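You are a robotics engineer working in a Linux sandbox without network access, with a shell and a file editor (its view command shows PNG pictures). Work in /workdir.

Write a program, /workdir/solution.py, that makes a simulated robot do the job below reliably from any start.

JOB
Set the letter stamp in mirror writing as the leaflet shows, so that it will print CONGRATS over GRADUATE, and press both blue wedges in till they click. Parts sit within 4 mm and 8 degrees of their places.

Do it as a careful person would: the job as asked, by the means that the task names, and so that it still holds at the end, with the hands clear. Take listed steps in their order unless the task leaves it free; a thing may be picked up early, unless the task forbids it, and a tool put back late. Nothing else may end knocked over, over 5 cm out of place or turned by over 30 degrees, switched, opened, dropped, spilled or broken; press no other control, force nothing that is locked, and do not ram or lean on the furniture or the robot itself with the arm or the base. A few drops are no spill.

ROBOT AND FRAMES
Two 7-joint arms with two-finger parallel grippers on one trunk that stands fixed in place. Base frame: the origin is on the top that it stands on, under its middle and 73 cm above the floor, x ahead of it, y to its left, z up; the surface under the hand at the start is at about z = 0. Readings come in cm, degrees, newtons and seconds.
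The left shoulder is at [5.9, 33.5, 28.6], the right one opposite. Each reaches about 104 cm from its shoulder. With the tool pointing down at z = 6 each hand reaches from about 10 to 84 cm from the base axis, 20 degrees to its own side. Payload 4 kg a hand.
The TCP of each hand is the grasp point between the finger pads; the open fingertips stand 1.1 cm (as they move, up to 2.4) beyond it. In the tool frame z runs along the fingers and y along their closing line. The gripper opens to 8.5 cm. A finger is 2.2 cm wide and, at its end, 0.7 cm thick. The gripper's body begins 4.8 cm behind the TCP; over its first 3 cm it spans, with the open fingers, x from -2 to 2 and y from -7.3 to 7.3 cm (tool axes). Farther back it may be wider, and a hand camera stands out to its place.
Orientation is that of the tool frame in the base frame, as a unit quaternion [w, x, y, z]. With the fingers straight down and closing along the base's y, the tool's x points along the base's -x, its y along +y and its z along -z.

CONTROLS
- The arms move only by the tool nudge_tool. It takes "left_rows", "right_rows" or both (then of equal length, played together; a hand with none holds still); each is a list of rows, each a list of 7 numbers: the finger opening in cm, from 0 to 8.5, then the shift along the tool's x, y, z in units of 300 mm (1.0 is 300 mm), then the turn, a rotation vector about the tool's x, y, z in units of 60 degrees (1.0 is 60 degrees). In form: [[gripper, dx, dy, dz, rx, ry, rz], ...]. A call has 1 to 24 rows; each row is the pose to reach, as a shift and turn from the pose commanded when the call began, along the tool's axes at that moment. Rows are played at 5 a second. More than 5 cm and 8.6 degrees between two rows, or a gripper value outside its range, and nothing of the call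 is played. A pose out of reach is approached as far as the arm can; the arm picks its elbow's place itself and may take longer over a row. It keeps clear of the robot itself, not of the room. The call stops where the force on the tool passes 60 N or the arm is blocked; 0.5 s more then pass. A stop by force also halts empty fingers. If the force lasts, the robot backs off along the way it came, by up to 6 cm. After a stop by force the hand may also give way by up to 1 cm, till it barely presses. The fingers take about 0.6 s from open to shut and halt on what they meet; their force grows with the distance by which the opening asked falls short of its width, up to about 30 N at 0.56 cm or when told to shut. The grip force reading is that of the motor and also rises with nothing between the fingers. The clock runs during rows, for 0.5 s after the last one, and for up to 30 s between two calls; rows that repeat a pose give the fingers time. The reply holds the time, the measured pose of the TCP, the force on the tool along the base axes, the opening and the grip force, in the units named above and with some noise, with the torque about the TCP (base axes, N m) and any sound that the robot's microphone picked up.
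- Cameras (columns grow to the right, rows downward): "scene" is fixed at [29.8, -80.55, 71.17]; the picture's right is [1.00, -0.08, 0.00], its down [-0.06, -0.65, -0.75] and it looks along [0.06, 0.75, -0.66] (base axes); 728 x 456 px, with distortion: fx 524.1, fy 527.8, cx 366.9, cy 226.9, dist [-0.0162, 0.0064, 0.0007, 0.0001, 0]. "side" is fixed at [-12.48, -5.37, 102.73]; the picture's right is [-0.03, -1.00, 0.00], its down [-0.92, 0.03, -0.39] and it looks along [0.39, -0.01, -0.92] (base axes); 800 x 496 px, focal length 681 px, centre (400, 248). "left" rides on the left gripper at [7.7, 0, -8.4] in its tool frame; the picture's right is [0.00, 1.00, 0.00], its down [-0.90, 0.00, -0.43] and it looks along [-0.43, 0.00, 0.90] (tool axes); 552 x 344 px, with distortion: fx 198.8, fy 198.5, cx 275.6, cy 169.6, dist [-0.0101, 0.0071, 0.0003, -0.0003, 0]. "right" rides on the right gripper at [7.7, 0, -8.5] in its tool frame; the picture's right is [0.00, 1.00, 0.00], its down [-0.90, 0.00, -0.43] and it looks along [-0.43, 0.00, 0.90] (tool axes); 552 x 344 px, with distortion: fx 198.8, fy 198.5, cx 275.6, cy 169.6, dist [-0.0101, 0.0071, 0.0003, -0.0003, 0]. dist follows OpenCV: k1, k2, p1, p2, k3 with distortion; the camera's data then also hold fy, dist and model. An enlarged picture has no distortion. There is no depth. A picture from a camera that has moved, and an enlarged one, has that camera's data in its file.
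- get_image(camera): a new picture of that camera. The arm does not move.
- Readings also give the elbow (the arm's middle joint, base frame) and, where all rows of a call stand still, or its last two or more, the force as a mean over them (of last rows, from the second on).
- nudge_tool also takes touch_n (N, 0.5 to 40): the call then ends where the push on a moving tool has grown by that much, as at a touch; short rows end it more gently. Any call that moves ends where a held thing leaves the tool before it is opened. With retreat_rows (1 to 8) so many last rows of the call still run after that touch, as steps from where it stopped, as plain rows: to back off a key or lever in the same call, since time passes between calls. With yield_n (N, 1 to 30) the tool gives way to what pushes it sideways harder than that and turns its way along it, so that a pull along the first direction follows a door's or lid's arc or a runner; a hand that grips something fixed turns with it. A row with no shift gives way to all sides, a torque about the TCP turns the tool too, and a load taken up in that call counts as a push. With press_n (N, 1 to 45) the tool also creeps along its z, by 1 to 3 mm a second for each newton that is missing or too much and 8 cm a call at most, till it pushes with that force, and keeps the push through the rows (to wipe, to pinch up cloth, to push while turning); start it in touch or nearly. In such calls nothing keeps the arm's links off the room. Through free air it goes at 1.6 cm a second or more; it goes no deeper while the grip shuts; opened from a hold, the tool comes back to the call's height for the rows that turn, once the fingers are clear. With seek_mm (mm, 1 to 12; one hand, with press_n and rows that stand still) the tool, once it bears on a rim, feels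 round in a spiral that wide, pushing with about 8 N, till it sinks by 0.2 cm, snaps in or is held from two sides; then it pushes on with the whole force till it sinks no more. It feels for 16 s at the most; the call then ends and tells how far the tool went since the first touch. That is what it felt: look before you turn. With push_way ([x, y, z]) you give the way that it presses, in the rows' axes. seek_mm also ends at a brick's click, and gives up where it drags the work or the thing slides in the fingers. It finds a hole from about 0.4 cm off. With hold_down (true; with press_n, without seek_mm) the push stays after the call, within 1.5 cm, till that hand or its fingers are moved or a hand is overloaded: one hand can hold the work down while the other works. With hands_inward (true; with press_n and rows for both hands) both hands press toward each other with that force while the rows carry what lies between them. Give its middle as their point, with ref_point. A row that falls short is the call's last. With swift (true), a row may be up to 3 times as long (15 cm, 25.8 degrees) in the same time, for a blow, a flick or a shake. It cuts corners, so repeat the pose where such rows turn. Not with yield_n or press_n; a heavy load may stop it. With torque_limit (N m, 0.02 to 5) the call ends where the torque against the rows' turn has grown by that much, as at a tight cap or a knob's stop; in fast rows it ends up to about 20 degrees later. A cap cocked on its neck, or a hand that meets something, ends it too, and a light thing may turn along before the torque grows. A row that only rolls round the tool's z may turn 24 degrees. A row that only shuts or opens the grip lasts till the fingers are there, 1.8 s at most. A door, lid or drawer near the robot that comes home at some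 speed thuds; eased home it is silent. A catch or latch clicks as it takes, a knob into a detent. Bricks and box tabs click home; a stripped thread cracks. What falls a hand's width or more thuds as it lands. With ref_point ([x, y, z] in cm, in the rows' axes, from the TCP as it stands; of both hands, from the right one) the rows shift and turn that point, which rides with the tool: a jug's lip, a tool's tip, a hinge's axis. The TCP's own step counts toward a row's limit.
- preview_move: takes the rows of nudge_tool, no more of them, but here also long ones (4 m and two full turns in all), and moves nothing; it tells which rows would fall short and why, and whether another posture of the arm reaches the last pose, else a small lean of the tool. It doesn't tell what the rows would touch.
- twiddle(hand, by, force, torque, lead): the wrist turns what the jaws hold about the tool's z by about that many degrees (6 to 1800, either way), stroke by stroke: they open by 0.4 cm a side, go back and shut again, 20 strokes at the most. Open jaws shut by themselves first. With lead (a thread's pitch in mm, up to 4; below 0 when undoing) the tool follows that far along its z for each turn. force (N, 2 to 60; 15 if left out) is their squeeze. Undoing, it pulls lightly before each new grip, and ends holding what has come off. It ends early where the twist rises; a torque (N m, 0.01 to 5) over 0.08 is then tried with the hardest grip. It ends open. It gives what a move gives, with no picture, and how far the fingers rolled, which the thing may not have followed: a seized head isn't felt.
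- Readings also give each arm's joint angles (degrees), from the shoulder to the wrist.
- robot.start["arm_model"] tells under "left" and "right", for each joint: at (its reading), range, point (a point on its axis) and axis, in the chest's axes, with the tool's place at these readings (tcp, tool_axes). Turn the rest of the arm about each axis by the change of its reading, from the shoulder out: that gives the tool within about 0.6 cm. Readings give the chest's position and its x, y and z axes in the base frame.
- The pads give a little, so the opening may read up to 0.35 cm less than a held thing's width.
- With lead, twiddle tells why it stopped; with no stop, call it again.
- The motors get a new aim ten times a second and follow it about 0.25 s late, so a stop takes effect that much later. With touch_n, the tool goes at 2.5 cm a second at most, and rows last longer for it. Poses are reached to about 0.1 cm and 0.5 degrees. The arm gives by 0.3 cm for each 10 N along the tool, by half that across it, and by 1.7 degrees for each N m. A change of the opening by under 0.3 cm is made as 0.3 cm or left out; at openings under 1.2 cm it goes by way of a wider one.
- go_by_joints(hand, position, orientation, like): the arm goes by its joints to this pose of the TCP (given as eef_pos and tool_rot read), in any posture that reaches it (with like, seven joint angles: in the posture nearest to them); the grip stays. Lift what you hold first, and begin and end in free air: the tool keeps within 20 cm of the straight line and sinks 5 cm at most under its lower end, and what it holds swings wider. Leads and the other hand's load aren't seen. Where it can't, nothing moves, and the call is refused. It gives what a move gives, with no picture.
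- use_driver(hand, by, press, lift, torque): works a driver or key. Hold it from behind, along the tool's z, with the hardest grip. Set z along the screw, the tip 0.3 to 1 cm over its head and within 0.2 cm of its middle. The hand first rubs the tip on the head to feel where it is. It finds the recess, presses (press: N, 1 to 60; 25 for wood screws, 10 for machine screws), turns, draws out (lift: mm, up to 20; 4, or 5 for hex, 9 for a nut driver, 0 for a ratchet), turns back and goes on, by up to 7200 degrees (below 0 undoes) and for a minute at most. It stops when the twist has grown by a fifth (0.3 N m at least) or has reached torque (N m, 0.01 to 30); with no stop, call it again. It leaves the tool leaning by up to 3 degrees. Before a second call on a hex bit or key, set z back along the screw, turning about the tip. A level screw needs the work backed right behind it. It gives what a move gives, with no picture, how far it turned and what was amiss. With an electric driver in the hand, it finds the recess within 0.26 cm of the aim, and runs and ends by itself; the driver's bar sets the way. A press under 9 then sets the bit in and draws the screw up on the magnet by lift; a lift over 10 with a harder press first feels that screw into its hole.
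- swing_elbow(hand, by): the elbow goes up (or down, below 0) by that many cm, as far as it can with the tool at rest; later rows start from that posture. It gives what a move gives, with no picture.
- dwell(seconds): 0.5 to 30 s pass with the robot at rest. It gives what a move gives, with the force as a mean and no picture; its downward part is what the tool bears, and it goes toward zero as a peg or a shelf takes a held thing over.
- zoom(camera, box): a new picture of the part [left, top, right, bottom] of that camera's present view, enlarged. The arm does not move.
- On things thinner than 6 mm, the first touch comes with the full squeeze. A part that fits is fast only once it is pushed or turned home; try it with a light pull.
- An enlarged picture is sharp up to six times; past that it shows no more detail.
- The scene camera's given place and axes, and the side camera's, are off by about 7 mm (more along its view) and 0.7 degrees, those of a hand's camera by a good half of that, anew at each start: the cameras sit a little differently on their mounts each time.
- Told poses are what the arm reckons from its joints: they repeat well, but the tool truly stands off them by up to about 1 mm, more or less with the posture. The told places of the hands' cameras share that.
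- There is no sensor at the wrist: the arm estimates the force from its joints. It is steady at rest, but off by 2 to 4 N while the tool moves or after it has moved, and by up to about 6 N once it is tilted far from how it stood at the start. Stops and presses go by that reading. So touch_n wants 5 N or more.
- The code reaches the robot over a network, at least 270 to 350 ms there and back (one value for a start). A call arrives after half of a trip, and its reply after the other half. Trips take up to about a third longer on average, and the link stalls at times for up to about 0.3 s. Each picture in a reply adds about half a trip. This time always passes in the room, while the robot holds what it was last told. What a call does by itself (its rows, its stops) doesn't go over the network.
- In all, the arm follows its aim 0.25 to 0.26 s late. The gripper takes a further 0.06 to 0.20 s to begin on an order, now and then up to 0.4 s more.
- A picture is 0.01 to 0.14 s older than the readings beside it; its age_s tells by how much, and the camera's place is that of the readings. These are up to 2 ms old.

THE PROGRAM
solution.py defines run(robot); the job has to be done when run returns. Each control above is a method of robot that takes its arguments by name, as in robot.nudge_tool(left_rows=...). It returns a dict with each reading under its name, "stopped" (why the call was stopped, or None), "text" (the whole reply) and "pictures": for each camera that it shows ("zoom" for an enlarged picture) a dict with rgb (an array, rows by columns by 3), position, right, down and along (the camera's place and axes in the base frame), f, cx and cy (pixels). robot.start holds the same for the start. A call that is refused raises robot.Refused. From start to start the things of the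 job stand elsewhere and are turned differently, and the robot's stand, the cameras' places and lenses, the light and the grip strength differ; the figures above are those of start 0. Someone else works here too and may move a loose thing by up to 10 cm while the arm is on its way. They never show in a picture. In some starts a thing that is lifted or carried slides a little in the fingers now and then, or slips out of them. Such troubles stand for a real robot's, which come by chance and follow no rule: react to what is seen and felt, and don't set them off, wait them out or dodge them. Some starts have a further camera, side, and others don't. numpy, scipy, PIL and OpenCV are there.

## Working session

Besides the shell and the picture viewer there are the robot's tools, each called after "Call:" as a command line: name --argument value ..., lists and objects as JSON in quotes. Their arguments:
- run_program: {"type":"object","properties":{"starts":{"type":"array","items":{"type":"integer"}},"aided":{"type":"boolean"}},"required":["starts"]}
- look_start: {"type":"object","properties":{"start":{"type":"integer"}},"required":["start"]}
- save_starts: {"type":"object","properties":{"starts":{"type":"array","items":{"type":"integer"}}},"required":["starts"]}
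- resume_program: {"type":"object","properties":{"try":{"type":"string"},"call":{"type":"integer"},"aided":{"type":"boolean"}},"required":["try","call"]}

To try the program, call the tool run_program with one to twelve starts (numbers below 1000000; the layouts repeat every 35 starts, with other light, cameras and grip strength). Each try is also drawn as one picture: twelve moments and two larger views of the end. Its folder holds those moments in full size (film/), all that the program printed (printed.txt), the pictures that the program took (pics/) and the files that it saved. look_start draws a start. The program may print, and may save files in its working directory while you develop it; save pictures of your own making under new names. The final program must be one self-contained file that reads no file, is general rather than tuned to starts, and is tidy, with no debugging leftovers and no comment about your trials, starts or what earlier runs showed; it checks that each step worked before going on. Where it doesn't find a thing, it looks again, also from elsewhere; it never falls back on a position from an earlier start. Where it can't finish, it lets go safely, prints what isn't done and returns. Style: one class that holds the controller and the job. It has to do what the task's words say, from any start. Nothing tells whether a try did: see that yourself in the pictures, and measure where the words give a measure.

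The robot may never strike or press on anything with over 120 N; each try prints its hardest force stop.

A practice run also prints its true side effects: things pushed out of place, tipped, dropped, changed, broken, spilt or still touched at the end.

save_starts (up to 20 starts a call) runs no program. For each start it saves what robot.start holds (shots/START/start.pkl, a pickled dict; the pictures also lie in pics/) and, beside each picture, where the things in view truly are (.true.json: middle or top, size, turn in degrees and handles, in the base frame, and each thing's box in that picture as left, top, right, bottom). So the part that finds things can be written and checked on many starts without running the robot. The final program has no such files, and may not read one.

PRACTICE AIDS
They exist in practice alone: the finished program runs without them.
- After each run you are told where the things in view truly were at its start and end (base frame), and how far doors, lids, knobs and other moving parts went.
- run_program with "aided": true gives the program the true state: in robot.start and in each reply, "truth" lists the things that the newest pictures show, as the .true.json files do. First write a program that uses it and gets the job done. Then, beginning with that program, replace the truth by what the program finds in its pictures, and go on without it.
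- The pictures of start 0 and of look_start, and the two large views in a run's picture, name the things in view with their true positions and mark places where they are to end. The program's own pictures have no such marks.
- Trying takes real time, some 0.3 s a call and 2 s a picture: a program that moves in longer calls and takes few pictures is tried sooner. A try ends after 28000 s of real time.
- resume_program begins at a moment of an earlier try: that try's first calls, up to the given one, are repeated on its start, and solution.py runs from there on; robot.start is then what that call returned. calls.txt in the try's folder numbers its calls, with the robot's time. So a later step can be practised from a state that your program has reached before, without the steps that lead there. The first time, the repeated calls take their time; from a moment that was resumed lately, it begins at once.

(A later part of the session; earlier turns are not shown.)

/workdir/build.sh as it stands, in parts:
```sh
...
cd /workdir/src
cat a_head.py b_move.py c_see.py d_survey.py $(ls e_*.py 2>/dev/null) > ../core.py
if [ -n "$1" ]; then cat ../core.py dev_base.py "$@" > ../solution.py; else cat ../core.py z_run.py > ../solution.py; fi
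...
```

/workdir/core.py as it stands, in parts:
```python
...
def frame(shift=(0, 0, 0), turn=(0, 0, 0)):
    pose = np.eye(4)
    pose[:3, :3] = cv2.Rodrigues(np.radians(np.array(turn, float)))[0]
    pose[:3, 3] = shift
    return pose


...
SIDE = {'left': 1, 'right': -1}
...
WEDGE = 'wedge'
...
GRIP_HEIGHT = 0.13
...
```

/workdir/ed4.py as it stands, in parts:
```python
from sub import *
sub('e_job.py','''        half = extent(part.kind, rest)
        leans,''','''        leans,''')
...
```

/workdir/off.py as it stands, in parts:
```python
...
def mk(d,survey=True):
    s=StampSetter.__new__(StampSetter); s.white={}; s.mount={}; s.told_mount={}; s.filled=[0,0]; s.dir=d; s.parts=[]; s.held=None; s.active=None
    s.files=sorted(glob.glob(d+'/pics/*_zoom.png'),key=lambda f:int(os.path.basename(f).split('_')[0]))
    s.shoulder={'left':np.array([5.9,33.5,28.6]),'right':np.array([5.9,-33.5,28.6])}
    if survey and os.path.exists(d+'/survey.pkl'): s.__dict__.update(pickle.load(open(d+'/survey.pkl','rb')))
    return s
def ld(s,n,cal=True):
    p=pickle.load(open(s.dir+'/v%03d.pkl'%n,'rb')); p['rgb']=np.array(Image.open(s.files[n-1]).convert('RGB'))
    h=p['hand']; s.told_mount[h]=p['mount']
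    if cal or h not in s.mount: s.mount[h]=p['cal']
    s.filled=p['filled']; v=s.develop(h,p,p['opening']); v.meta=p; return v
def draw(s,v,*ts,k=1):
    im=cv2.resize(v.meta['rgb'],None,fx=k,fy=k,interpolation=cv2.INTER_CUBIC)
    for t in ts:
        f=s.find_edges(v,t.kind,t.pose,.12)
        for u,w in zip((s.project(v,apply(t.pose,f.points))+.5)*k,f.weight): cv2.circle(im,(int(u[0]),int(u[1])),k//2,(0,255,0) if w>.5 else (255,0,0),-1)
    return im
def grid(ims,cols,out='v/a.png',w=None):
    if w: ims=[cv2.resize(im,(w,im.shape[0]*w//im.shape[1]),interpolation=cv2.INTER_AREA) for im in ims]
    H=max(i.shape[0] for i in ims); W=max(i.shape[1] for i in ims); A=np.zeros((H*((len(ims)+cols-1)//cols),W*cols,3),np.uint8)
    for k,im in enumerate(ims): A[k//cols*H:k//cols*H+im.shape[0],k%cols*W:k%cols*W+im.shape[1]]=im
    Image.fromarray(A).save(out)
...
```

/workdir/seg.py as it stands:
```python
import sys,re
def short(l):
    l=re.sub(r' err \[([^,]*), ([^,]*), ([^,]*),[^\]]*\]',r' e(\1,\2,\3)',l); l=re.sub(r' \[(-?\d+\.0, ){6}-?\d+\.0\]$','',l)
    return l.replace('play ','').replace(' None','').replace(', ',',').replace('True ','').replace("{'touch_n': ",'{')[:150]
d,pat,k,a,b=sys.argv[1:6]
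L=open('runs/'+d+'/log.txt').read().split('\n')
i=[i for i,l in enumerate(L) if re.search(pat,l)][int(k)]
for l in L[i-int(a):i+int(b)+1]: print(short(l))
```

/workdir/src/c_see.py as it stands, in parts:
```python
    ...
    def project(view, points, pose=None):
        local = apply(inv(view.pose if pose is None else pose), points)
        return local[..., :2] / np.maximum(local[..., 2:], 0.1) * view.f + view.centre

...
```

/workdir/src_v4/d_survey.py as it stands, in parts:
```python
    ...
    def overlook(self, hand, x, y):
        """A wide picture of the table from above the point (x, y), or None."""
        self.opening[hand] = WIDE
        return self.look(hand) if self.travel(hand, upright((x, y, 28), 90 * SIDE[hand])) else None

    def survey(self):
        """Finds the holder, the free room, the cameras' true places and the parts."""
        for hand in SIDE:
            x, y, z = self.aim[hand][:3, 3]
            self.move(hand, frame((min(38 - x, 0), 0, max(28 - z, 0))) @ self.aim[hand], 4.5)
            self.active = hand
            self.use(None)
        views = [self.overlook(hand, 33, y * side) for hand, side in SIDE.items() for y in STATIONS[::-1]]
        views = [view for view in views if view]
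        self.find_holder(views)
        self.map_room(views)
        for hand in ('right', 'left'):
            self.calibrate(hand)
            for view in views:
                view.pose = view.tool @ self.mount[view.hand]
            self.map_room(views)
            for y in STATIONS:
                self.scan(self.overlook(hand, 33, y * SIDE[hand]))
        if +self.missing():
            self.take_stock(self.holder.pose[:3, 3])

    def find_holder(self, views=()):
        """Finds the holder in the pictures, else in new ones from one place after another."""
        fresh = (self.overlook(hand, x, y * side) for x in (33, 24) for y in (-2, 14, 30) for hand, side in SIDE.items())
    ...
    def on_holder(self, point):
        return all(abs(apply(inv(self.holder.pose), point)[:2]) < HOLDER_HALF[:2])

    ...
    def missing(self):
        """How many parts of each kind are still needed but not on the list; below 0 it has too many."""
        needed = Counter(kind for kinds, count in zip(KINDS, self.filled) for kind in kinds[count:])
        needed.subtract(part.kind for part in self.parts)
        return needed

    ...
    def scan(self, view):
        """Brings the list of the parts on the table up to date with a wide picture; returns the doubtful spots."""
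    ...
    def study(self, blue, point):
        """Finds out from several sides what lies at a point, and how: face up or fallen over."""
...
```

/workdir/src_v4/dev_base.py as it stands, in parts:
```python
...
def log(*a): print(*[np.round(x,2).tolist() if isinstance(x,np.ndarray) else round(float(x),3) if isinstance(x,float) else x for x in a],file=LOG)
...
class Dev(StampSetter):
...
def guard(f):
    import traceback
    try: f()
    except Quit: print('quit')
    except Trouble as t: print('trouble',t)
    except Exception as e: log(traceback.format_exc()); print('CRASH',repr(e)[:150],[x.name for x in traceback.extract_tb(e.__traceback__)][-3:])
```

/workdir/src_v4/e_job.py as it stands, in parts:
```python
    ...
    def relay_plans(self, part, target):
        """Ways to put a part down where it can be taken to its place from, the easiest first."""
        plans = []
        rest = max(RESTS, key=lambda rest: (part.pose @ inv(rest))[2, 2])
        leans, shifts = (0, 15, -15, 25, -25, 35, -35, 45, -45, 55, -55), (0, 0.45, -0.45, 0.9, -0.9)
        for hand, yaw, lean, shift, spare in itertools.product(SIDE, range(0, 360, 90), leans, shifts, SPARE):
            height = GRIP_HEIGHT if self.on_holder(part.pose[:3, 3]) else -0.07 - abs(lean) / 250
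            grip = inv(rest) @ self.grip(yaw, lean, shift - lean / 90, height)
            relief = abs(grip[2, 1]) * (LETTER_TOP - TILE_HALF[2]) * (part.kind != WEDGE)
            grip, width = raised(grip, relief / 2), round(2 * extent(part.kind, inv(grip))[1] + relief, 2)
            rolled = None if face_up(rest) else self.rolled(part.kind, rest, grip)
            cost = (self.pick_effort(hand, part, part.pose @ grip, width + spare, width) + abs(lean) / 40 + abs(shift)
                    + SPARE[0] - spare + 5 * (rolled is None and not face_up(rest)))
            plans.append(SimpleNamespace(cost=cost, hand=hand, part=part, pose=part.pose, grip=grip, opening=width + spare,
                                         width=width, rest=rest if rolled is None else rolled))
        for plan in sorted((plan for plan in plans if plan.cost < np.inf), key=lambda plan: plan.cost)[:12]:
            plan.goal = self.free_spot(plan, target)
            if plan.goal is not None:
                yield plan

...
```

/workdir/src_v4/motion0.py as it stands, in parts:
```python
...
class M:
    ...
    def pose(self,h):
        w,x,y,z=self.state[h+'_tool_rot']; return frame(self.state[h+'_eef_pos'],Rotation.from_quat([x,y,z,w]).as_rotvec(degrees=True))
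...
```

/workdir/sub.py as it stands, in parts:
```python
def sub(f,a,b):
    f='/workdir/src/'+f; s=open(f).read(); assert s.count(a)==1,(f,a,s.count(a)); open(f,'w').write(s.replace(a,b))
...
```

```bash
cd /workdir && ls runs/024_start61 | grep -v '^v[0-9]' | head -30; python3 seg.py 024_start61 'is_set True G' 0 16 26 | grep -v '^view'; grep -n "^seat [NGR]" runs/024_start61/log.txt | head -30
```

```text
calls.txt
fill00.pkl
fill01.pkl
fill02.pkl
fill03.pkl
fill04.pkl
fill05.pkl
fill06.pkl
fill07.pkl
fill08.pkl
fill09.pkl
fill10.pkl
fill11.pkl
fill12.pkl
fill13.pkl
fill14.pkl
fill15.pkl
fill16.pkl
fill17.pkl
fill18.pkl
fill19.pkl
film
film.png
log.txt
pics
printed.txt
solution.py
survey.pkl
holder [-0.0,0.02,0.0,0.07,-0.02,0.08] 1.0 0.513
right 1 t 250.6 at [33.98,18.54,6.43] e(0.05,-0.13,-0.0) F [0.7,-0.8,1.2] w 2.4 
right 1 t 251.7 at [33.89,18.45,5.48] e(-0.06,-0.05,0.02) F [0.0,-0.6,0.0] w 2.4 
right 8 False t 253.7 at [33.97,18.52,5.21] e(0.29,-0.11,-1.14) F [-0.7,-0.8,1.2] w 2.4 stopped in row 6 (right hand): the force on the tool changed b
right 2 t 254.9 at [34.39,18.41,7.19] e(-0.02,0.05,0.02) F [-0.2,-0.4,1.2] w 2.4 
grip G [-0.0,-0.0,-0.0,0.05,0.18,0.02] tight 0.829 loose 0.826 [0.01,0.15,-0.3,-0.12,-4.02,0.24]
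holder [0.01,0.02,0.0,0.07,-0.03,-0.03] 1.0 0.499
right 1 t 257.6 at [33.52,18.36,6.39] e(-0.09,0.01,0.01) F [0.9,-0.4,0.9] w 2.4 
right 1 t 258.6 at [33.56,18.32,5.51] e(-0.05,0.06,0.0) F [-0.7,-0.5,0.4] w 2.4 
right 8 False t 261.1 at [33.55,18.3,4.6] e(0.06,0.07,-0.56) F [0.3,-0.9,1.3] w 2.4 stopped in row 8 (right hand): the force on the tool changed by as
right 5 t 262.9 at [34.33,18.4,4.66] e(-0.08,-0.02,0.02) F [-2.2,-2.8,0.0] w 2.4 
right 2 t 264.4 at [34.41,18.49,4.69] e(0.01,-0.09,0.01) F [0.1,-0.2,-1.1] w 3.0 
right 3 t 266.1 at [33.45,18.26,9.19] e(0.03,0.02,0.01) F [0.3,-0.8,0.9] w 3.0 
is_set G [0.02,0.03,0.14] 0.813
DONE G 59.409
FILL 0 R t 266.1
PLAN direct right R [32.25,-24.59,0.85,1.31,0.93,46.83] s0.92 v1.00 cost 0.186 grip [-0.3,0.0,2.53,0.0,-0.0,180.0] open 3.3 slack 0 rest [0.0,0.0,0.0]
right 13 t 271.0 at [32.27,-24.89,7.87] e(0.05,0.03,0.01) F [0.2,-0.1,-1.3] w 3.27 
identify R [32.21,-24.28,1.14,0.2,0.42,47.35] s0.94 v1.00
right 2 t 273.6 at [32.14,-24.46,5.6] e(0.09,0.04,0.07) F [0.5,-0.9,0.8] w 3.27 {10}
right 4 t 275.3 at [32.19,-24.46,3.61] e(0.14,0.09,0.06) F [-0.5,-0.7,1.8] w 3.27 {10}
right 2 t 276.9 at [32.17,-24.47,3.61] e(0.12,0.08,0.06) F [-0.4,-0.6,1.6] w 2.4 
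right 3 t 278.5 at [32.22,-24.49,8.16] e(0.11,0.11,0.01) F [-0.7,0.3,0.4] w 2.4 
right 12 t 281.8 at [33.13,18.29,6.97] e(0.05,-0.05,0.1) F [0.6,-0.2,2.2] w 2.4 
grip R [-0.17,-0.07,-0.29,-0.04,0.07,-0.19] tight 0.624 loose 0.74 [-0.08,0.1,-0.31,0.38,-0.26,-0.26]
holder [0.05,0.04,0.01,-0.03,-0.05,0.07] 1.0 0.625
right 1 t 284.5 at [32.84,18.33,6.53] e(0.01,-0.02,0.06) F [0.5,0.5,3.1] w 2.4 
right 1 t 285.6 at [32.9,18.28,5.65] e(0.06,0.04,0.04) F [-0.7,0.0,2.2] w 2.4 
right 8 False t 288.2 at [32.93,18.26,4.74] e(0.09,0.06,-0.53) F [-0.7,-1.2,3.0] w 2.4 stopped in row 8 (right hand): the force on the tool changed by
right 2 t 289.5 at [33.07,18.26,4.75] e(-0.23,0.01,0.09) F [-3.4,-3.0,2.0] w 2.4 
right 2 t 291.0 at [33.14,18.4,4.83] e(-0.14,-0.12,0.01) F [-4.1,-0.6,1.6] w 3.0 
right 3 t 292.6 at [33.17,18.36,9.34] e(-0.11,-0.08,0.0) F [0.8,-0.8,-1.5] w 3.0 
is_set R [-0.25,0.02,0.12] 0.843
DONE R 43.094
FILL 0 A t 292.6
right 38 t 303.0 at [22.16,-58.12,24.72] e(0.15,0.13,0.28) F [2.0,0.3,0.1] w 3.0 
```

```bash
cd /workdir && cat > p.py <<'E'
from sub import *
sub('e_job.py','''            height = GRIP_HEIGHT if self.on_holder(part.pose[:3, 3]) else -0.07 - abs(lean) / 250
''','''            height = GRIP_HEIGHT + self.slack / 5 if self.on_holder(part.pose[:3, 3]) else -0.07 - abs(lean) / 250
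''')
sub('d_survey.py','''                self.scan(self.overlook(hand, 33, y * SIDE[hand]))
        if +self.missing():
''','''                self.scan(self.overlook(hand, 33, y * SIDE[hand]))
        # From one side alone, a wedge that has tipped over looks much like one that stands.
        for part in [part for part in self.parts if part.kind == WEDGE]:
            self.study(True, part.pose[:3, 3])
        if +self.missing():
''')
E
python3 p.py && cat > src/dev_survey.py <<'E'
def run(robot):
    d=Dev(robot)
    def go():
        d.survey()
        for l in open('log.txt'):
            if l.startswith('STUDIED'): print(l[l.index(')]')+3:].strip(), sorted(eval(l[8:l.index(')]')+2]),reverse=True)[::2])
    guard(go)
E
./build.sh dev_survey.py
```

```text
(no output)
```

Call:
run_program --starts '[1,24,3,13,18,26,27,28,33,34,14,23]'

```text
start 1: the program ran to its end; ended at 198 s after 97 calls; force stops 0; side effects: none; picture: runs/025_start1/film.png
truly, at the start (base frame, cm): stamp holder middle [29.7, 3.5, 1.2], turned -90.0 degrees; letter c tile middle [38.5, -0.3, 1.1], turned -99.0 degrees; letter o tile middle [38.5, 5.3, 1.1], turned 135.0 degrees; letter n tile middle [15.8, 19.9, 1.3], turned 68.0 degrees; letter g tile middle [39.6, -21.7, 0.9], turned -75.0 degrees; letter r tile middle [32.5, -27.0, 1.3], turned -101.0 degrees; letter a tile middle [15.9, -13.5, 1.3], turned -93.0 degrees; letter t tile middle [8.6, -25.2, 0.9], turned -90.0 degrees; letter s tile middle [5.3, -8.8, 0.9], turned -121.0 degrees; letter g tile middle [31.5, -19.7, 1.3], turned -75.0 degrees; letter r tile middle [27.1, -20.7, 1.3], turned 93.0 degrees; letter a tile middle [20.2, -4.1, 1.3], turned -66.0 degrees; letter d tile middle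 [37.6, 36.6, 0.9], turned 89.0 degrees; letter u tile middle [19.3, 3.7, 1.3], turned -73.0 degrees; letter a tile middle [38.8, 23.2, 1.1], turned 129.0 degrees; letter t tile middle [18.7, 29.2, 1.3], turned -35.0 degrees
truly, at the end (base frame, cm): stamp holder middle [29.7, 3.5, 1.2], turned -90.0 degrees; letter c tile middle [38.5, -0.3, 1.1], turned -99.0 degrees; letter o tile middle [38.5, 5.3, 1.1], turned 135.0 degrees; letter n tile middle [15.8, 19.9, 1.3], turned 68.0 degrees; letter g tile middle [39.6, -21.7, 0.9], turned -75.0 degrees; letter r tile middle [32.5, -27.0, 1.3], turned -101.0 degrees; letter a tile middle [15.9, -13.5, 1.3], turned -93.0 degrees; letter t tile middle [8.6, -25.2, 0.9], turned -90.0 degrees; letter s tile middle [5.3, -8.8, 0.9], turned -121.0 degrees; letter g tile middle [31.5, -19.7, 1.3], turned -75.0 degrees; letter r tile middle [27.1, -20.7, 1.3], turned 93.0 degrees; letter a tile middle [20.2, -4.1, 1.3], turned -66.0 degrees; letter d tile middle [37.6, 36.6, 0.9], turned 89.0 degrees; letter u tile middle [19.3, 3.7, 1.3], turned -73.0 degrees; letter a tile middle [38.8, 23.2, 1.1], turned 129.0 degrees; letter t tile middle [18.7, 29.2, 1.3], turned -35.0 degrees
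wedge [16.91, -24.74, 1.05, -0.81, 0.11, 29.82] s0.65 v1.00 39s [(0.65, 0), (0.65, 0), (0.53, 1), (0.52, 3), (0.52, 1), (0.52, 1)]
wedge [39.29, 30.33, 0.59, 15.45, 89.53, -15.0] s0.80 v1.00 46s [(0.8, 3), (0.8, 3), (0.8, 1), (0.8, 1), (0.78, 0), (0.7, 3)]

start 24: the program ran to its end; ended at 172 s after 91 calls; force stops 0; side effects: none; picture: runs/025_start24/film.png
truly, at the start (base frame, cm): stamp holder middle [25.2, -16.8, 1.2], turned 159.0 degrees; letter c tile middle [36.1, 9.4, 1.3], turned 40.0 degrees; letter o tile middle [41.9, -19.1, 1.3], turned -125.0 degrees; letter n tile middle [39.9, 16.4, 1.1], turned 180.0 degrees; letter g tile middle [49.1, -24.7, 0.9], turned -29.0 degrees; letter r tile middle [37.9, -33.1, 1.3], turned -12.0 degrees; letter a tile middle [16.3, -28.2, 0.9], turned 152.0 degrees; letter t tile middle [10.3, -39.5, 0.9], turned -169.0 degrees; letter s tile middle [22.3, -27.9, 1.3], turned -80.0 degrees; letter g tile middle [45.1, -35.7, 0.9], turned 87.0 degrees; letter r tile middle [21.3, -40.3, 1.3], turned 95.0 degrees; letter a tile middle [25.5, -36.5, 1.3], turned 42.0 degrees; letter d tile middle [42.7, -13.2, 1.3], turned 108.0 degrees; letter u tile middle [22.9, 8.1, 1.3], turned -171.0 degrees; letter a tile middle [43.7, -5.9, 1.1], turned -93.0 degrees; letter t tile middle [27.0, 8.8, 1.3], turned -145.0 degrees
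truly, at the end (base frame, cm): stamp holder middle [25.2, -16.8, 1.2], turned 159.0 degrees; letter c tile middle [36.1, 9.4, 1.3], turned 40.0 degrees; letter o tile middle [41.9, -19.1, 1.3], turned -125.0 degrees; letter n tile middle [39.9, 16.4, 1.1], turned 180.0 degrees; letter g tile middle [49.1, -24.7, 0.9], turned -29.0 degrees; letter r tile middle [37.9, -33.1, 1.3], turned -12.0 degrees; letter a tile middle [16.3, -28.2, 0.9], turned 152.0 degrees; letter t tile middle [10.3, -39.5, 0.9], turned -169.0 degrees; letter s tile middle [22.3, -27.9, 1.3], turned -80.0 degrees; letter g tile middle [45.1, -35.7, 0.9], turned 87.0 degrees; letter r tile middle [21.3, -40.3, 1.3], turned 95.0 degrees; letter a tile middle [25.5, -36.5, 1.3], turned 42.0 degrees; letter d tile middle [42.7, -13.2, 1.3], turned 108.0 degrees; letter u tile middle [22.9, 8.1, 1.3], turned -171.0 degrees; letter a tile middle [43.7, -5.9, 1.1], turned -93.0 degrees; letter t tile middle [27.0, 8.8, 1.3], turned -145.0 degrees
wedge [19.75, -0.79, 0.88, -6.32, -11.06, 63.41] s0.86 v1.00 44s [(0.86, 0), (0.86, 0), (0.7, 3), (0.7, 3), (0.7, 1), (0.7, 1)]
wedge [18.99, -33.12, 0.18, -126.0, 2.86, 127.55] s1.00 v1.00 27s [(1.0, 3), (1.0, 3), (1.0, 1), (1.0, 1), (0.76, 3), (0.75, 3)]

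start 3: the program ran to its end; ended at 173 s after 92 calls; force stops 0; side effects: none; picture: runs/025_start3/film.png
truly, at the start (base frame, cm): stamp holder middle [34.7, 3.5, 1.2], turned -90.0 degrees; letter c tile middle [19.3, 28.0, 0.9], turned 176.0 degrees; letter o tile middle [38.6, 25.4, 1.3], turned -121.0 degrees; letter n tile middle [42.6, 18.9, 1.3], turned -5.0 degrees; letter g tile middle [43.6, -5.5, 1.0], turned -171.0 degrees; letter r tile middle [43.9, -27.4, 1.1], turned -130.0 degrees; letter a tile middle [26.4, -12.8, 1.3], turned -1.0 degrees; letter t tile middle [27.2, -26.6, 1.3], turned -154.0 degrees; letter s tile middle [23.6, -5.2, 1.3], turned 128.0 degrees; letter g tile middle [39.8, -10.2, 1.3], turned 23.0 degrees; letter r tile middle [15.6, -8.6, 0.9], turned -117.0 degrees; letter a tile middle [8.8, -9.9, 0.9], turned 154.0 degrees; letter d tile middle [32.8, 35.8, 1.2], turned 157.0 degrees; letter u tile middle [21.3, 4.6, 1.3], turned 73.0 degrees; letter a tile middle [33.7, 18.6, 1.3], turned 136.0 degrees; letter t tile middle [21.7, 9.1, 1.3], turned 158.0 degrees
truly, at the end (base frame, cm): stamp holder middle [34.7, 3.5, 1.2], turned -90.0 degrees; letter c tile middle [19.3, 28.0, 0.9], turned 176.0 degrees; letter o tile middle [38.6, 25.4, 1.3], turned -121.0 degrees; letter n tile middle [42.6, 18.9, 1.3], turned -5.0 degrees; letter g tile middle [43.6, -5.5, 1.0], turned -171.0 degrees; letter r tile middle [43.9, -27.4, 1.1], turned -130.0 degrees; letter a tile middle [26.4, -12.8, 1.3], turned -1.0 degrees; letter t tile middle [27.2, -26.6, 1.3], turned -154.0 degrees; letter s tile middle [23.6, -5.2, 1.3], turned 128.0 degrees; letter g tile middle [39.8, -10.2, 1.3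], turned 23.0 degrees; letter r tile middle [15.6, -8.6, 0.9], turned -117.0 degrees; letter a tile middle [8.8, -9.9, 0.9], turned 154.0 degrees; letter d tile middle [32.8, 35.8, 1.2], turned 157.0 degrees; letter u tile middle [21.3, 4.6, 1.3], turned 73.0 degrees; letter a tile middle [33.7, 18.6, 1.3], turned 136.0 degrees; letter t tile middle [21.7, 9.1, 1.3], turned 158.0 degrees
wedge [15.97, -13.75, 0.59, -0.01, -0.41, 143.57] s0.93 v1.00 34s [(0.93, 0), (0.93, 0), (0.6, 3), (0.6, 1), (0.6, 1), (0.55, 3)]
wedge [44.1, 29.94, 0.6, 0.02, -1.56, -5.5] s0.92 v1.00 45s [(0.92, 0), (0.61, 3), (0.6, 3), (0.59, 3), (0.59, 3), (0.59, 1)]

start 13: the program ran to its end; ended at 185 s after 96 calls; force stops 0; side effects: none; picture: runs/025_start13/film.png
truly, at the start (base frame, cm): stamp holder middle [34.7, 3.5, 1.2], turned -90.0 degrees; letter c tile middle [24.6, 7.0, 1.3], turned -164.0 degrees; letter o tile middle [19.8, 28.2, 1.1], turned 76.0 degrees; letter n tile middle [39.5, 24.9, 1.3], turned 16.0 degrees; letter g tile middle [47.5, -8.1, 0.9], turned 30.0 degrees; letter r tile middle [39.0, -11.6, 1.3], turned -28.0 degrees; letter a tile middle [29.7, -17.7, 1.3], turned 15.0 degrees; letter t tile middle [14.9, -19.2, 0.9], turned -171.0 degrees; letter s tile middle [19.6, -14.2, 1.1], turned 98.0 degrees; letter g tile middle [44.5, -30.1, 0.9], turned 62.0 degrees; letter r tile middle [21.4, -6.9, 1.3], turned -117.0 degrees; letter a tile middle [26.5, -2.9, 1.3], turned -67.0 degrees; letter d tile middle [42.1, 12.7, 1.3], turned -25.0 degrees; letter u tile middle [40.5, 18.3, 1.3], turned 150.0 degrees; letter a tile middle [26.8, 25.8, 1.3], turned -130.0 degrees; letter t tile middle [43.5, 4.3, 1.1], turned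 -46.0 degrees
truly, at the end (base frame, cm): stamp holder middle [34.7, 3.5, 1.2], turned -90.0 degrees; letter c tile middle [24.6, 7.0, 1.3], turned -164.0 degrees; letter o tile middle [19.8, 28.2, 1.1], turned 76.0 degrees; letter n tile middle [39.5, 24.9, 1.3], turned 16.0 degrees; letter g tile middle [47.5, -8.1, 0.9], turned 30.0 degrees; letter r tile middle [39.0, -11.6, 1.3], turned -28.0 degrees; letter a tile middle [29.7, -17.7, 1.3], turned 15.0 degrees; letter t tile middle [14.9, -19.2, 0.9], turned -171.0 degrees; letter s tile middle [19.6, -14.2, 1.1], turned 98.0 degrees; letter g tile middle [44.5, -30.1, 0.9], turned 62.0 degrees; letter r tile middle [21.4, -6.9, 1.3], turned -117.0 degrees; letter a tile middle [26.5, -2.9, 1.3], turned -67.0 degrees; letter d tile middle [42.1, 12.7, 1.3], turned -25.0 degrees; letter u tile middle [40.5, 18.3, 1.3], turned 150.0 degrees; letter a tile middle [26.8, 25.8, 1.3], turned -130.0 degrees; letter t tile middle [43.5, 4.3, 1.1], turned -46.0 degrees
wedge [21.2, -28.0, 0.99, -1.75, -0.37, 158.93] s0.60 v1.00 38s [(0.6, 0), (0.6, 0), (0.4, 3), (0.4, 1), (0.4, 1), (0.33, 5)]
wedge [29.59, 33.58, 0.94, -0.13, 0.22, 120.02] s0.59 v1.00 52s [(0.59, 0), (0.59, 0), (0.47, 3), (0.47, 3), (0.47, 1), (0.47, 1)]

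start 18: the program ran to its end; ended at 182 s after 98 calls; force stops 0; side effects: none; picture: runs/025_start18/film.png
truly, at the start (base frame, cm): stamp holder middle [35.1, -5.4, 1.2], turned -91.0 degrees; letter c tile middle [39.4, 11.7, 1.3], turned -76.0 degrees; letter o tile middle [29.3, 18.3, 1.3], turned -59.0 degrees; letter n tile middle [31.2, 24.8, 1.3], turned 160.0 degrees; letter g tile middle [43.3, -19.4, 1.1], turned 12.0 degrees; letter r tile middle [41.3, -27.3, 1.3], turned -170.0 degrees; letter a tile middle [22.3, -34.6, 1.3], turned 61.0 degrees; letter t tile middle [19.7, -25.8, 1.1], turned 110.0 degrees; letter s tile middle [12.6, -24.8, 0.9], turned -102.0 degrees; letter g tile middle [37.5, -25.4, 1.3], turned 14.0 degrees; letter r tile middle [30.8, -21.6, 1.3], turned -113.0 degrees; letter a tile middle [29.7, -30.5, 1.3], turned 41.0 degrees; letter d tile middle [43.4, -10.4, 1.2], turned 118.0 degrees; letter u tile middle [40.8, 25.1, 1.3], turned -50.0 degrees; letter a tile middle [20.7, 5.9, 1.1], turned -41.0 degrees; letter t tile middle [26.3, 10.7, 1.3], turned -77.0 degrees
truly, at the end (base frame, cm): stamp holder middle [35.1, -5.4, 1.2], turned -91.0 degrees; letter c tile middle [39.4, 11.7, 1.3], turned -76.0 degrees; letter o tile middle [29.3, 18.3, 1.3], turned -59.0 degrees; letter n tile middle [31.2, 24.8, 1.3], turned 160.0 degrees; letter g tile middle [43.3, -19.4, 1.1], turned 12.0 degrees; letter r tile middle [41.3, -27.3, 1.3], turned -170.0 degrees; letter a tile middle [22.3, -34.6, 1.3], turned 61.0 degrees; letter t tile middle [19.7, -25.8, 1.1], turned 110.0 degrees; letter s tile middle [12.6, -24.8, 0.9], turned -102.0 degrees; letter g tile middle [37.5, -25.4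, 1.3], turned 14.0 degrees; letter r tile middle [30.8, -21.6, 1.3], turned -113.0 degrees; letter a tile middle [29.7, -30.5, 1.3], turned 41.0 degrees; letter d tile middle [43.4, -10.4, 1.2], turned 118.0 degrees; letter u tile middle [40.8, 25.1, 1.3], turned -50.0 degrees; letter a tile middle [20.7, 5.9, 1.1], turned -41.0 degrees; letter t tile middle [26.3, 10.7, 1.3], turned -77.0 degrees
wedge [44.0, -1.9, 1.09, 6.27, 10.6, 52.22] s0.85 v1.00 34s [(0.85, 0), (0.85, 0), (0.67, 3), (0.67, 3), (0.67, 1), (0.67, 1)]
wedge [25.32, -13.78, 1.28, 0.06, -0.67, 6.47] s0.91 v1.00 62s [(0.91, 0), (0.91, 0), (0.59, 3), (0.59, 3), (0.59, 1), (0.59, 1)]

start 26: the program ran to its end; ended at 200 s after 101 calls; force stops 0; side effects: none; picture: runs/025_start26/film.png
truly, at the start (base frame, cm): stamp holder middle [33.6, 15.9, 1.2], turned 7.0 degrees; letter c tile middle [16.2, 16.6, 1.3], turned 62.0 degrees; letter o tile middle [39.4, 6.7, 0.9], turned 107.0 degrees; letter n tile middle [20.3, -3.6, 1.3], turned -37.0 degrees; letter g tile middle [38.0, -28.0, 1.2], turned 147.0 degrees; letter r tile middle [32.2, -24.4, 1.3], turned 47.0 degrees; letter a tile middle [15.8, -23.2, 1.3], turned 146.0 degrees; letter t tile middle [6.7, -13.6, 0.9], turned -117.0 degrees; letter s tile middle [21.3, -15.6, 1.3], turned 112.0 degrees; letter g tile middle [41.6, -18.1, 0.9], turned 51.0 degrees; letter r tile middle [8.1, -23.9, 0.9], turned 41.0 degrees; letter a tile middle [15.1, -10.6, 1.1], turned -165.0 degrees; letter d tile middle [16.5, 26.5, 1.3], turned 60.0 degrees; letter u tile middle [38.5, 0.3, 1.1], turned -167.0 degrees; letter a tile middle [38.3, 26.5, 1.1], turned 123.0 degrees; letter t tile middle [33.7, 24.6,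 1.3], turned 80.0 degrees
truly, at the end (base frame, cm): stamp holder middle [33.6, 15.9, 1.2], turned 7.0 degrees; letter c tile middle [16.2, 16.6, 1.3], turned 62.0 degrees; letter o tile middle [39.4, 6.7, 0.9], turned 107.0 degrees; letter n tile middle [20.3, -3.6, 1.3], turned -37.0 degrees; letter g tile middle [38.0, -28.0, 1.2], turned 147.0 degrees; letter r tile middle [32.2, -24.4, 1.3], turned 47.0 degrees; letter a tile middle [15.8, -23.2, 1.3], turned 146.0 degrees; letter t tile middle [6.7, -13.6, 0.9], turned -117.0 degrees; letter s tile middle [21.3, -15.6, 1.3], turned 112.0 degrees; letter g tile middle [41.6, -18.1, 0.9], turned 51.0 degrees; letter r tile middle [8.1, -23.9, 0.9], turned 41.0 degrees; letter a tile middle [15.1, -10.6, 1.1], turned -165.0 degrees; letter d tile middle [16.5, 26.5, 1.3], turned 60.0 degrees; letter u tile middle [38.5, 0.3, 1.1], turned -167.0 degrees; letter a tile middle [38.3, 26.5, 1.1], turned 123.0 degrees; letter t tile middle [33.7, 24.6, 1.3], turned 80.0 degrees
wedge [21.02, -31.15, 0.98, -0.21, 0.06, 95.09] s0.93 v1.00 52s [(0.93, 0), (0.93, 0), (0.59, 3), (0.59, 1), (0.58, 1), (0.57, 3)]
wedge [33.24, 31.28, 0.73, -7.55, 15.36, 129.06] s0.92 v1.00 35s [(0.92, 0), (0.74, 3), (0.74, 3), (0.74, 1), (0.74, 1), (0.59, 3)]

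start 27: the program ran to its end; ended at 203 s after 102 calls; force stops 0; side effects: none; picture: runs/025_start27/film.png
truly, at the start (base frame, cm): stamp holder middle [34.7, -6.5, 1.2], turned -90.0 degrees; letter c tile middle [21.3, 5.3, 1.3], turned -73.0 degrees; letter o tile middle [19.2, 13.5, 0.9], turned -101.0 degrees; letter n tile middle [34.5, 22.4, 1.3], turned -2.0 degrees; letter g tile middle [49.0, -17.6, 0.9], turned -24.0 degrees; letter r tile middle [38.9, -30.7, 1.3], turned 161.0 degrees; letter a tile middle [20.1, -21.4, 1.1], turned 118.0 degrees; letter t tile middle [31.3, -37.6, 1.3], turned -54.0 degrees; letter s tile middle [19.2, -30.1, 0.9], turned -10.0 degrees; letter g tile middle [48.7, -26.2, 0.9], turned -177.0 degrees; letter r tile middle [28.9, -20.9, 1.3], turned 87.0 degrees; letter a tile middle [28.8, -31.6, 1.3], turned 2.0 degrees; letter d tile middle [21.3, -3.8, 1.3], turned 40.0 degrees; letter u tile middle [42.3, -4.3, 1.3], turned -55.0 degrees; letter a tile middle [44.1, 6.1, 0.9], turned 105.0 degrees; letter t tile middle [21.0, 19.4, 1.3], turned -90.0 degrees
truly, at the end (base frame, cm): stamp holder middle [34.7, -6.5, 1.2], turned -90.0 degrees; letter c tile middle [21.3, 5.3, 1.3], turned -73.0 degrees; letter o tile middle [19.2, 13.5, 0.9], turned -101.0 degrees; letter n tile middle [34.5, 22.4, 1.3], turned -2.0 degrees; letter g tile middle [49.0, -17.6, 0.9], turned -24.0 degrees; letter r tile middle [38.9, -30.7, 1.3], turned 161.0 degrees; letter a tile middle [20.1, -21.4, 1.1], turned 118.0 degrees; letter t tile middle [31.3, -37.6, 1.3], turned -54.0 degrees; letter s tile middle [19.2, -30.1, 0.9], turned -10.0 degrees; letter g tile middle [48.7, -26.2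, 0.9], turned -177.0 degrees; letter r tile middle [28.9, -20.9, 1.3], turned 87.0 degrees; letter a tile middle [28.8, -31.6, 1.3], turned 2.0 degrees; letter d tile middle [21.3, -3.8, 1.3], turned 40.0 degrees; letter u tile middle [42.3, -4.3, 1.3], turned -55.0 degrees; letter a tile middle [44.1, 6.1, 0.9], turned 105.0 degrees; letter t tile middle [21.0, 19.4, 1.3], turned -90.0 degrees
wedge [18.89, -36.81, 0.65, 0.55, -0.7, 67.29] s0.90 v1.00 55s [(0.9, 0), (0.65, 3), (0.65, 3), (0.65, 1), (0.65, 1), (0.58, 3)]
wedge [31.01, 20.42, 1.05, 0.1, -0.66, 19.09] s0.94 v1.00 29s [(0.94, 0), (0.94, 0), (0.61, 3), (0.61, 1), (0.61, 1), (0.59, 1)]

start 28: the program ran to its end; ended at 182 s after 94 calls; force stops 0; side effects: none; picture: runs/025_start28/film.png
truly, at the start (base frame, cm): stamp holder middle [34.7, 3.5, 1.2], turned -90.0 degrees; letter c tile middle [34.5, 34.4, 1.3], turned -73.0 degrees; letter o tile middle [43.8, 14.2, 0.9], turned 4.0 degrees; letter n tile middle [38.9, 17.0, 1.3], turned -11.0 degrees; letter g tile middle [38.8, -17.8, 1.3], turned -32.0 degrees; letter r tile middle [37.6, -24.8, 1.3], turned -95.0 degrees; letter a tile middle [30.8, -20.0, 1.3], turned 120.0 degrees; letter t tile middle [19.7, -17.0, 1.1], turned 50.0 degrees; letter s tile middle [30.6, -28.1, 1.3], turned -145.0 degrees; letter g tile middle [44.7, -9.7, 0.9], turned 117.0 degrees; letter r tile middle [13.9, -8.5, 0.9], turned -137.0 degrees; letter a tile middle [21.5, -27.9, 1.3], turned -18.0 degrees; letter d tile middle [19.8, 30.9, 1.1], turned -148.0 degrees; letter u tile middle [21.2, -1.4, 1.3], turned 70.0 degrees; letter a tile middle [26.0, 0.8, 1.3], turned 31.0 degrees; letter t tile middle [25.7, 5.3, 1.3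], turned 8.0 degrees
truly, at the end (base frame, cm): stamp holder middle [34.7, 3.5, 1.2], turned -90.0 degrees; letter c tile middle [34.5, 34.4, 1.3], turned -73.0 degrees; letter o tile middle [43.8, 14.2, 0.9], turned 4.0 degrees; letter n tile middle [38.9, 17.0, 1.3], turned -11.0 degrees; letter g tile middle [38.8, -17.8, 1.3], turned -32.0 degrees; letter r tile middle [37.6, -24.8, 1.3], turned -95.0 degrees; letter a tile middle [30.8, -20.0, 1.3], turned 120.0 degrees; letter t tile middle [19.7, -17.0, 1.1], turned 50.0 degrees; letter s tile middle [30.6, -28.1, 1.3], turned -145.0 degrees; letter g tile middle [44.7, -9.7, 0.9], turned 117.0 degrees; letter r tile middle [13.9, -8.5, 0.9], turned -137.0 degrees; letter a tile middle [21.5, -27.9, 1.3], turned -18.0 degrees; letter d tile middle [19.8, 30.9, 1.1], turned -148.0 degrees; letter u tile middle [21.2, -1.4, 1.3], turned 70.0 degrees; letter a tile middle [26.0, 0.8, 1.3], turned 31.0 degrees; letter t tile middle [25.7, 5.3, 1.3], turned 8.0 degrees
wedge [19.44, -10.09, 0.69, -0.3, -0.69, 104.18] s0.78 v1.00 58s [(0.78, 0), (0.78, 0), (0.62, 3), (0.62, 3), (0.62, 1), (0.62, 1)]
wedge [38.92, 29.87, 1.03, -0.14, -0.29, 108.04] s0.77 v1.00 21s [(0.77, 0), (0.62, 3), (0.62, 3), (0.62, 1), (0.62, 1), (0.59, 3)]

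start 33: the program ran to its end; ended at 187 s after 99 calls; force stops 0; side effects: none; picture: runs/025_start33/film.png
truly, at the start (base frame, cm): stamp holder middle [34.0, 3.1, 1.2], turned -91.0 degrees; letter c tile middle [38.7, 17.4, 1.3], turned -111.0 degrees; letter o tile middle [20.4, 10.9, 1.3], turned 19.0 degrees; letter n tile middle [21.9, 25.8, 1.3], turned 107.0 degrees; letter g tile middle [45.6, -11.7, 0.9], turned -24.0 degrees; letter r tile middle [45.3, -28.2, 0.9], turned 172.0 degrees; letter a tile middle [23.3, -3.2, 1.3], turned -90.0 degrees; letter t tile middle [27.4, -9.9, 1.3], turned -169.0 degrees; letter s tile middle [30.5, -20.6, 1.3], turned 42.0 degrees; letter g tile middle [40.3, -24.7, 1.3], turned 92.0 degrees; letter r tile middle [29.9, -27.9, 1.3], turned -113.0 degrees; letter a tile middle [19.0, -21.4, 1.1], turned 68.0 degrees; letter d tile middle [40.0, 30.1, 1.3], turned -78.0 degrees; letter u tile middle [33.9, 21.0, 1.3], turned 156.0 degrees; letter a tile middle [43.0, 11.7, 1.1], turned -25.0 degrees; letter t tile middle [20.5, 16.3, 1.3], turned 132.0 degrees
truly, at the end (base frame, cm): stamp holder middle [34.0, 3.1, 1.2], turned -91.0 degrees; letter c tile middle [38.7, 17.4, 1.3], turned -111.0 degrees; letter o tile middle [20.4, 10.9, 1.3], turned 19.0 degrees; letter n tile middle [21.9, 25.8, 1.3], turned 107.0 degrees; letter g tile middle [45.6, -11.7, 0.9], turned -24.0 degrees; letter r tile middle [45.3, -28.2, 0.9], turned 172.0 degrees; letter a tile middle [23.3, -3.2, 1.3], turned -90.0 degrees; letter t tile middle [27.4, -9.9, 1.3], turned -169.0 degrees; letter s tile middle [30.5, -20.6, 1.3], turned 42.0 degrees; letter g tile middle [40.3, -24.7,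 1.3], turned 92.0 degrees; letter r tile middle [29.9, -27.9, 1.3], turned -113.0 degrees; letter a tile middle [19.0, -21.4, 1.1], turned 68.0 degrees; letter d tile middle [40.0, 30.1, 1.3], turned -78.0 degrees; letter u tile middle [33.9, 21.0, 1.3], turned 156.0 degrees; letter a tile middle [43.0, 11.7, 1.1], turned -25.0 degrees; letter t tile middle [20.5, 16.3, 1.3], turned 132.0 degrees
wedge [19.13, -17.07, 0.81, -5.46, -16.17, 36.64] s0.80 v1.00 33s [(0.8, 0), (0.8, 0), (0.69, 3), (0.69, 3), (0.69, 1), (0.69, 1)]
wedge [26.18, 7.37, 0.92, 0.05, -0.49, 83.63] s0.88 v1.00 57s [(0.88, 0), (0.88, 0), (0.59, 3), (0.59, 3), (0.59, 1), (0.59, 1)]

start 34: the program ran to its end; ended at 188 s after 95 calls; force stops 0; side effects: none; picture: runs/025_start34/film.png
truly, at the start (base frame, cm): stamp holder middle [30.1, 7.4, 1.2], turned -21.0 degrees; letter c tile middle [33.3, 22.7, 1.3], turned 143.0 degrees; letter o tile middle [43.3, 24.8, 1.1], turned -60.0 degrees; letter n tile middle [36.1, 28.1, 1.3], turned -137.0 degrees; letter g tile middle [45.2, -5.9, 0.9], turned 172.0 degrees; letter r tile middle [43.3, -16.1, 1.1], turned -71.0 degrees; letter a tile middle [20.3, -4.6, 1.2], turned 162.0 degrees; letter t tile middle [28.1, -21.5, 1.3], turned -161.0 degrees; letter s tile middle [31.4, -26.5, 1.3], turned -24.0 degrees; letter g tile middle [40.1, -8.1, 1.3], turned -7.0 degrees; letter r tile middle [21.3, -20.2, 1.3], turned 92.0 degrees; letter a tile middle [17.1, -25.3, 0.9], turned 89.0 degrees; letter d tile middle [20.8, 18.7, 1.3], turned -143.0 degrees; letter u tile middle [37.8, 33.9, 1.3], turned -65.0 degrees; letter a tile middle [29.5, 28.4, 1.3], turned 48.0 degrees; letter t tile middle [43.2, 31.9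, 1.2], turned 50.0 degrees
truly, at the end (base frame, cm): stamp holder middle [30.1, 7.4, 1.2], turned -21.0 degrees; letter c tile middle [33.3, 22.7, 1.3], turned 143.0 degrees; letter o tile middle [43.3, 24.8, 1.1], turned -60.0 degrees; letter n tile middle [36.1, 28.1, 1.3], turned -137.0 degrees; letter g tile middle [45.2, -5.9, 0.9], turned 172.0 degrees; letter r tile middle [43.3, -16.1, 1.1], turned -71.0 degrees; letter a tile middle [20.3, -4.6, 1.2], turned 162.0 degrees; letter t tile middle [28.1, -21.5, 1.3], turned -161.0 degrees; letter s tile middle [31.4, -26.5, 1.3], turned -24.0 degrees; letter g tile middle [40.1, -8.1, 1.3], turned -7.0 degrees; letter r tile middle [21.3, -20.2, 1.3], turned 92.0 degrees; letter a tile middle [17.1, -25.3, 0.9], turned 89.0 degrees; letter d tile middle [20.8, 18.7, 1.3], turned -143.0 degrees; letter u tile middle [37.8, 33.9, 1.3], turned -65.0 degrees; letter a tile middle [29.5, 28.4, 1.3], turned 48.0 degrees; letter t tile middle [43.2, 31.9, 1.2], turned 50.0 degrees
wedge [11.48, -13.39, 0.72, -0.34, 0.23, 84.92] s0.87 v1.00 58s [(0.87, 0), (0.87, 0), (0.7, 3), (0.7, 3), (0.7, 1), (0.7, 1)]
wedge [42.85, 36.41, 0.95, -12.22, 0.39, -9.71] s0.88 v1.00 28s [(0.88, 0), (0.56, 3), (0.55, 3), (0.55, 3), (0.55, 1), (0.55, 1)]

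start 14: the program ran to its end; ended at 179 s after 95 calls; force stops 0; side effects: none; picture: runs/025_start14/film.png
truly, at the start (base frame, cm): stamp holder middle [34.7, 3.5, 1.2], turned -90.0 degrees; letter c tile middle [43.8, 31.4, 0.9], turned -2.0 degrees; letter o tile middle [20.3, 24.2, 1.2], turned 61.0 degrees; letter n tile middle [19.8, 16.8, 1.1], turned 111.0 degrees; letter g tile middle [43.8, -26.0, 1.1], turned -154.0 degrees; letter r tile middle [45.2, -5.7, 0.9], turned -177.0 degrees; letter a tile middle [25.2, -27.7, 1.3], turned 160.0 degrees; letter t tile middle [21.5, -14.4, 1.3], turned -14.0 degrees; letter s tile middle [12.0, -8.6, 0.9], turned -76.0 degrees; letter g tile middle [45.5, -10.1, 0.9], turned 158.0 degrees; letter r tile middle [6.4, -17.8, 0.9], turned -70.0 degrees; letter a tile middle [4.4, -9.1, 0.9], turned -148.0 degrees; letter d tile middle [43.7, 5.2, 1.1], turned -83.0 degrees; letter u tile middle [24.1, 0.9, 1.3], turned 179.0 degrees; letter a tile middle [39.3, 33.9, 1.3], turned -82.0 degrees; letter t tile middle [26.3, 6.3, 1.3], turned 41.0 degrees
truly, at the end (base frame, cm): stamp holder middle [34.7, 3.5, 1.2], turned -90.0 degrees; letter c tile middle [43.8, 31.4, 0.9], turned -2.0 degrees; letter o tile middle [20.3, 24.2, 1.2], turned 61.0 degrees; letter n tile middle [19.8, 16.8, 1.1], turned 111.0 degrees; letter g tile middle [43.8, -26.0, 1.1], turned -154.0 degrees; letter r tile middle [45.2, -5.7, 0.9], turned -177.0 degrees; letter a tile middle [25.2, -27.7, 1.3], turned 160.0 degrees; letter t tile middle [21.5, -14.4, 1.3], turned -14.0 degrees; letter s tile middle [12.0, -8.6, 0.9], turned -76.0 degrees; letter g tile middle [45.5, -10.1, 0.9],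 turned 158.0 degrees; letter r tile middle [6.4, -17.8, 0.9], turned -70.0 degrees; letter a tile middle [4.4, -9.1, 0.9], turned -148.0 degrees; letter d tile middle [43.7, 5.2, 1.1], turned -83.0 degrees; letter u tile middle [24.1, 0.9, 1.3], turned 179.0 degrees; letter a tile middle [39.3, 33.9, 1.3], turned -82.0 degrees; letter t tile middle [26.3, 6.3, 1.3], turned 41.0 degrees
wedge [26.51, -17.24, 1.37, 0.99, 0.45, 49.62] s0.70 v1.00 51s [(0.7, 0), (0.7, 0), (0.48, 1), (0.43, 3), (0.43, 1), (0.42, 3)]
wedge [29.7, 16.87, 1.34, -1.44, -1.15, 112.42] s0.54 v1.00 30s [(0.54, 0), (0.54, 0), (0.47, 3), (0.47, 1), (0.47, 1), (0.46, 1)]

start 23: the program ran to its end; ended at 191 s after 99 calls; force stops 0; side effects: none; picture: runs/025_start23/film.png
truly, at the start (base frame, cm): stamp holder middle [39.6, 10.4, 1.2], turned -179.0 degrees; letter c tile middle [24.7, 18.5, 1.3], turned 11.0 degrees; letter o tile middle [42.9, 36.5, 1.1], turned -170.0 degrees; letter n tile middle [33.3, 36.1, 1.1], turned -104.0 degrees; letter g tile middle [46.7, -6.2, 0.9], turned -173.0 degrees; letter r tile middle [41.2, -26.9, 1.3], turned 168.0 degrees; letter a tile middle [29.9, -27.3, 1.3], turned -158.0 degrees; letter t tile middle [18.8, -16.0, 0.9], turned -2.0 degrees; letter s tile middle [28.7, -20.4, 1.3], turned 91.0 degrees; letter g tile middle [41.4, -14.6, 1.3], turned -180.0 degrees; letter r tile middle [22.4, -19.4, 1.3], turned 77.0 degrees; letter a tile middle [24.1, -2.5, 1.3], turned -129.0 degrees; letter d tile middle [41.8, 28.0, 1.3], turned 48.0 degrees; letter u tile middle [20.2, 13.8, 1.2], turned 44.0 degrees; letter a tile middle [20.8, 2.8, 1.3], turned 178.0 degrees; letter t tile middle [39.7, 36.1, 1.1],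 turned -6.0 degrees
truly, at the end (base frame, cm): stamp holder middle [39.6, 10.4, 1.2], turned -179.0 degrees; letter o tile middle [42.9, 36.5, 1.1], turned -170.0 degrees; letter n tile middle [33.3, 36.1, 1.1], turned -104.0 degrees; letter g tile middle [46.7, -6.2, 0.9], turned -173.0 degrees; letter r tile middle [41.2, -26.9, 1.3], turned 168.0 degrees; letter a tile middle [29.9, -27.3, 1.3], turned -158.0 degrees; letter t tile middle [18.8, -16.0, 0.9], turned -2.0 degrees; letter s tile middle [28.7, -20.4, 1.3], turned 91.0 degrees; letter g tile middle [41.4, -14.6, 1.3], turned -180.0 degrees; letter r tile middle [22.4, -19.4, 1.3], turned 77.0 degrees; letter a tile middle [24.1, -2.5, 1.3], turned -129.0 degrees; letter d tile middle [41.8, 28.0, 1.3], turned 48.0 degrees; letter u tile middle [20.2, 13.8, 1.2], turned 44.0 degrees; letter a tile middle [20.8, 2.8, 1.3], turned 178.0 degrees; letter t tile middle [39.7, 36.1, 1.1], turned -6.0 degrees; letter e tile middle [24.6, 7.1, 1.3], turned 161.0 degrees
wedge [22.69, -27.07, 1.07, -0.04, 0.07, 153.32] s0.94 v1.00 60s [(0.94, 0), (0.94, 0), (0.63, 3), (0.63, 1), (0.63, 1), (0.6, 3)]
wedge [39.58, 19.31, 1.09, 0.12, -0.25, 38.12] s0.93 v1.00 27s [(0.93, 0), (0.93, 0), (0.6, 3), (0.6, 1), (0.59, 1), (0.55, 3)]
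```

```bash
cd /workdir && cat > t5.py <<'E'
exec(open('off.py').read())
import re
def studies(d):
    out=[];cur=None
    for l in open(d+'/log.txt'):
        if l.startswith('STUDY'): cur=[]
        elif l.startswith('view') and cur is not None: cur.append(int(l.split()[1]))
        elif l.startswith('STUDIED'):
            m=re.search(r'\)\] (\w+) (\[.*?\]) s(\S+)',l); p=eval(m[2]); out.append((cur,m[1],frame(p[:3],p[3:]),float(m[3]))); cur=None
    return out
if __name__=='__main__':
  ims=[]
  for st,k in ((1,0),(1,1),(13,0),(14,1),(24,1),(28,1)):
    d='runs/025_start%d'%st; s=mk(d); ns,kind,pose,sc=studies(d)[k]
    for n in (ns+[None]*3)[:3]:
        if n is None: ims.append(np.zeros((300,300,3),np.uint8)); continue
        v=ld(s,n); t=SimpleNamespace(kind=kind,pose=pose)
        c=s.project(v,pose[:3,3]); r=int(1.8*v.f/norm(v.pose[:3,3]-pose[:3,3]))
        im=cv2.getRectSubPix(np.clip(draw(s,v,t,k=2)*1.3,0,255).astype(np.uint8),(4*r,4*r),tuple(map(float,2*c))); ims.append(cv2.resize(im,(300,300),interpolation=cv2.INTER_AREA))
  grid(ims,6)
E
python3 t5.py
```

```text
(no output)
```

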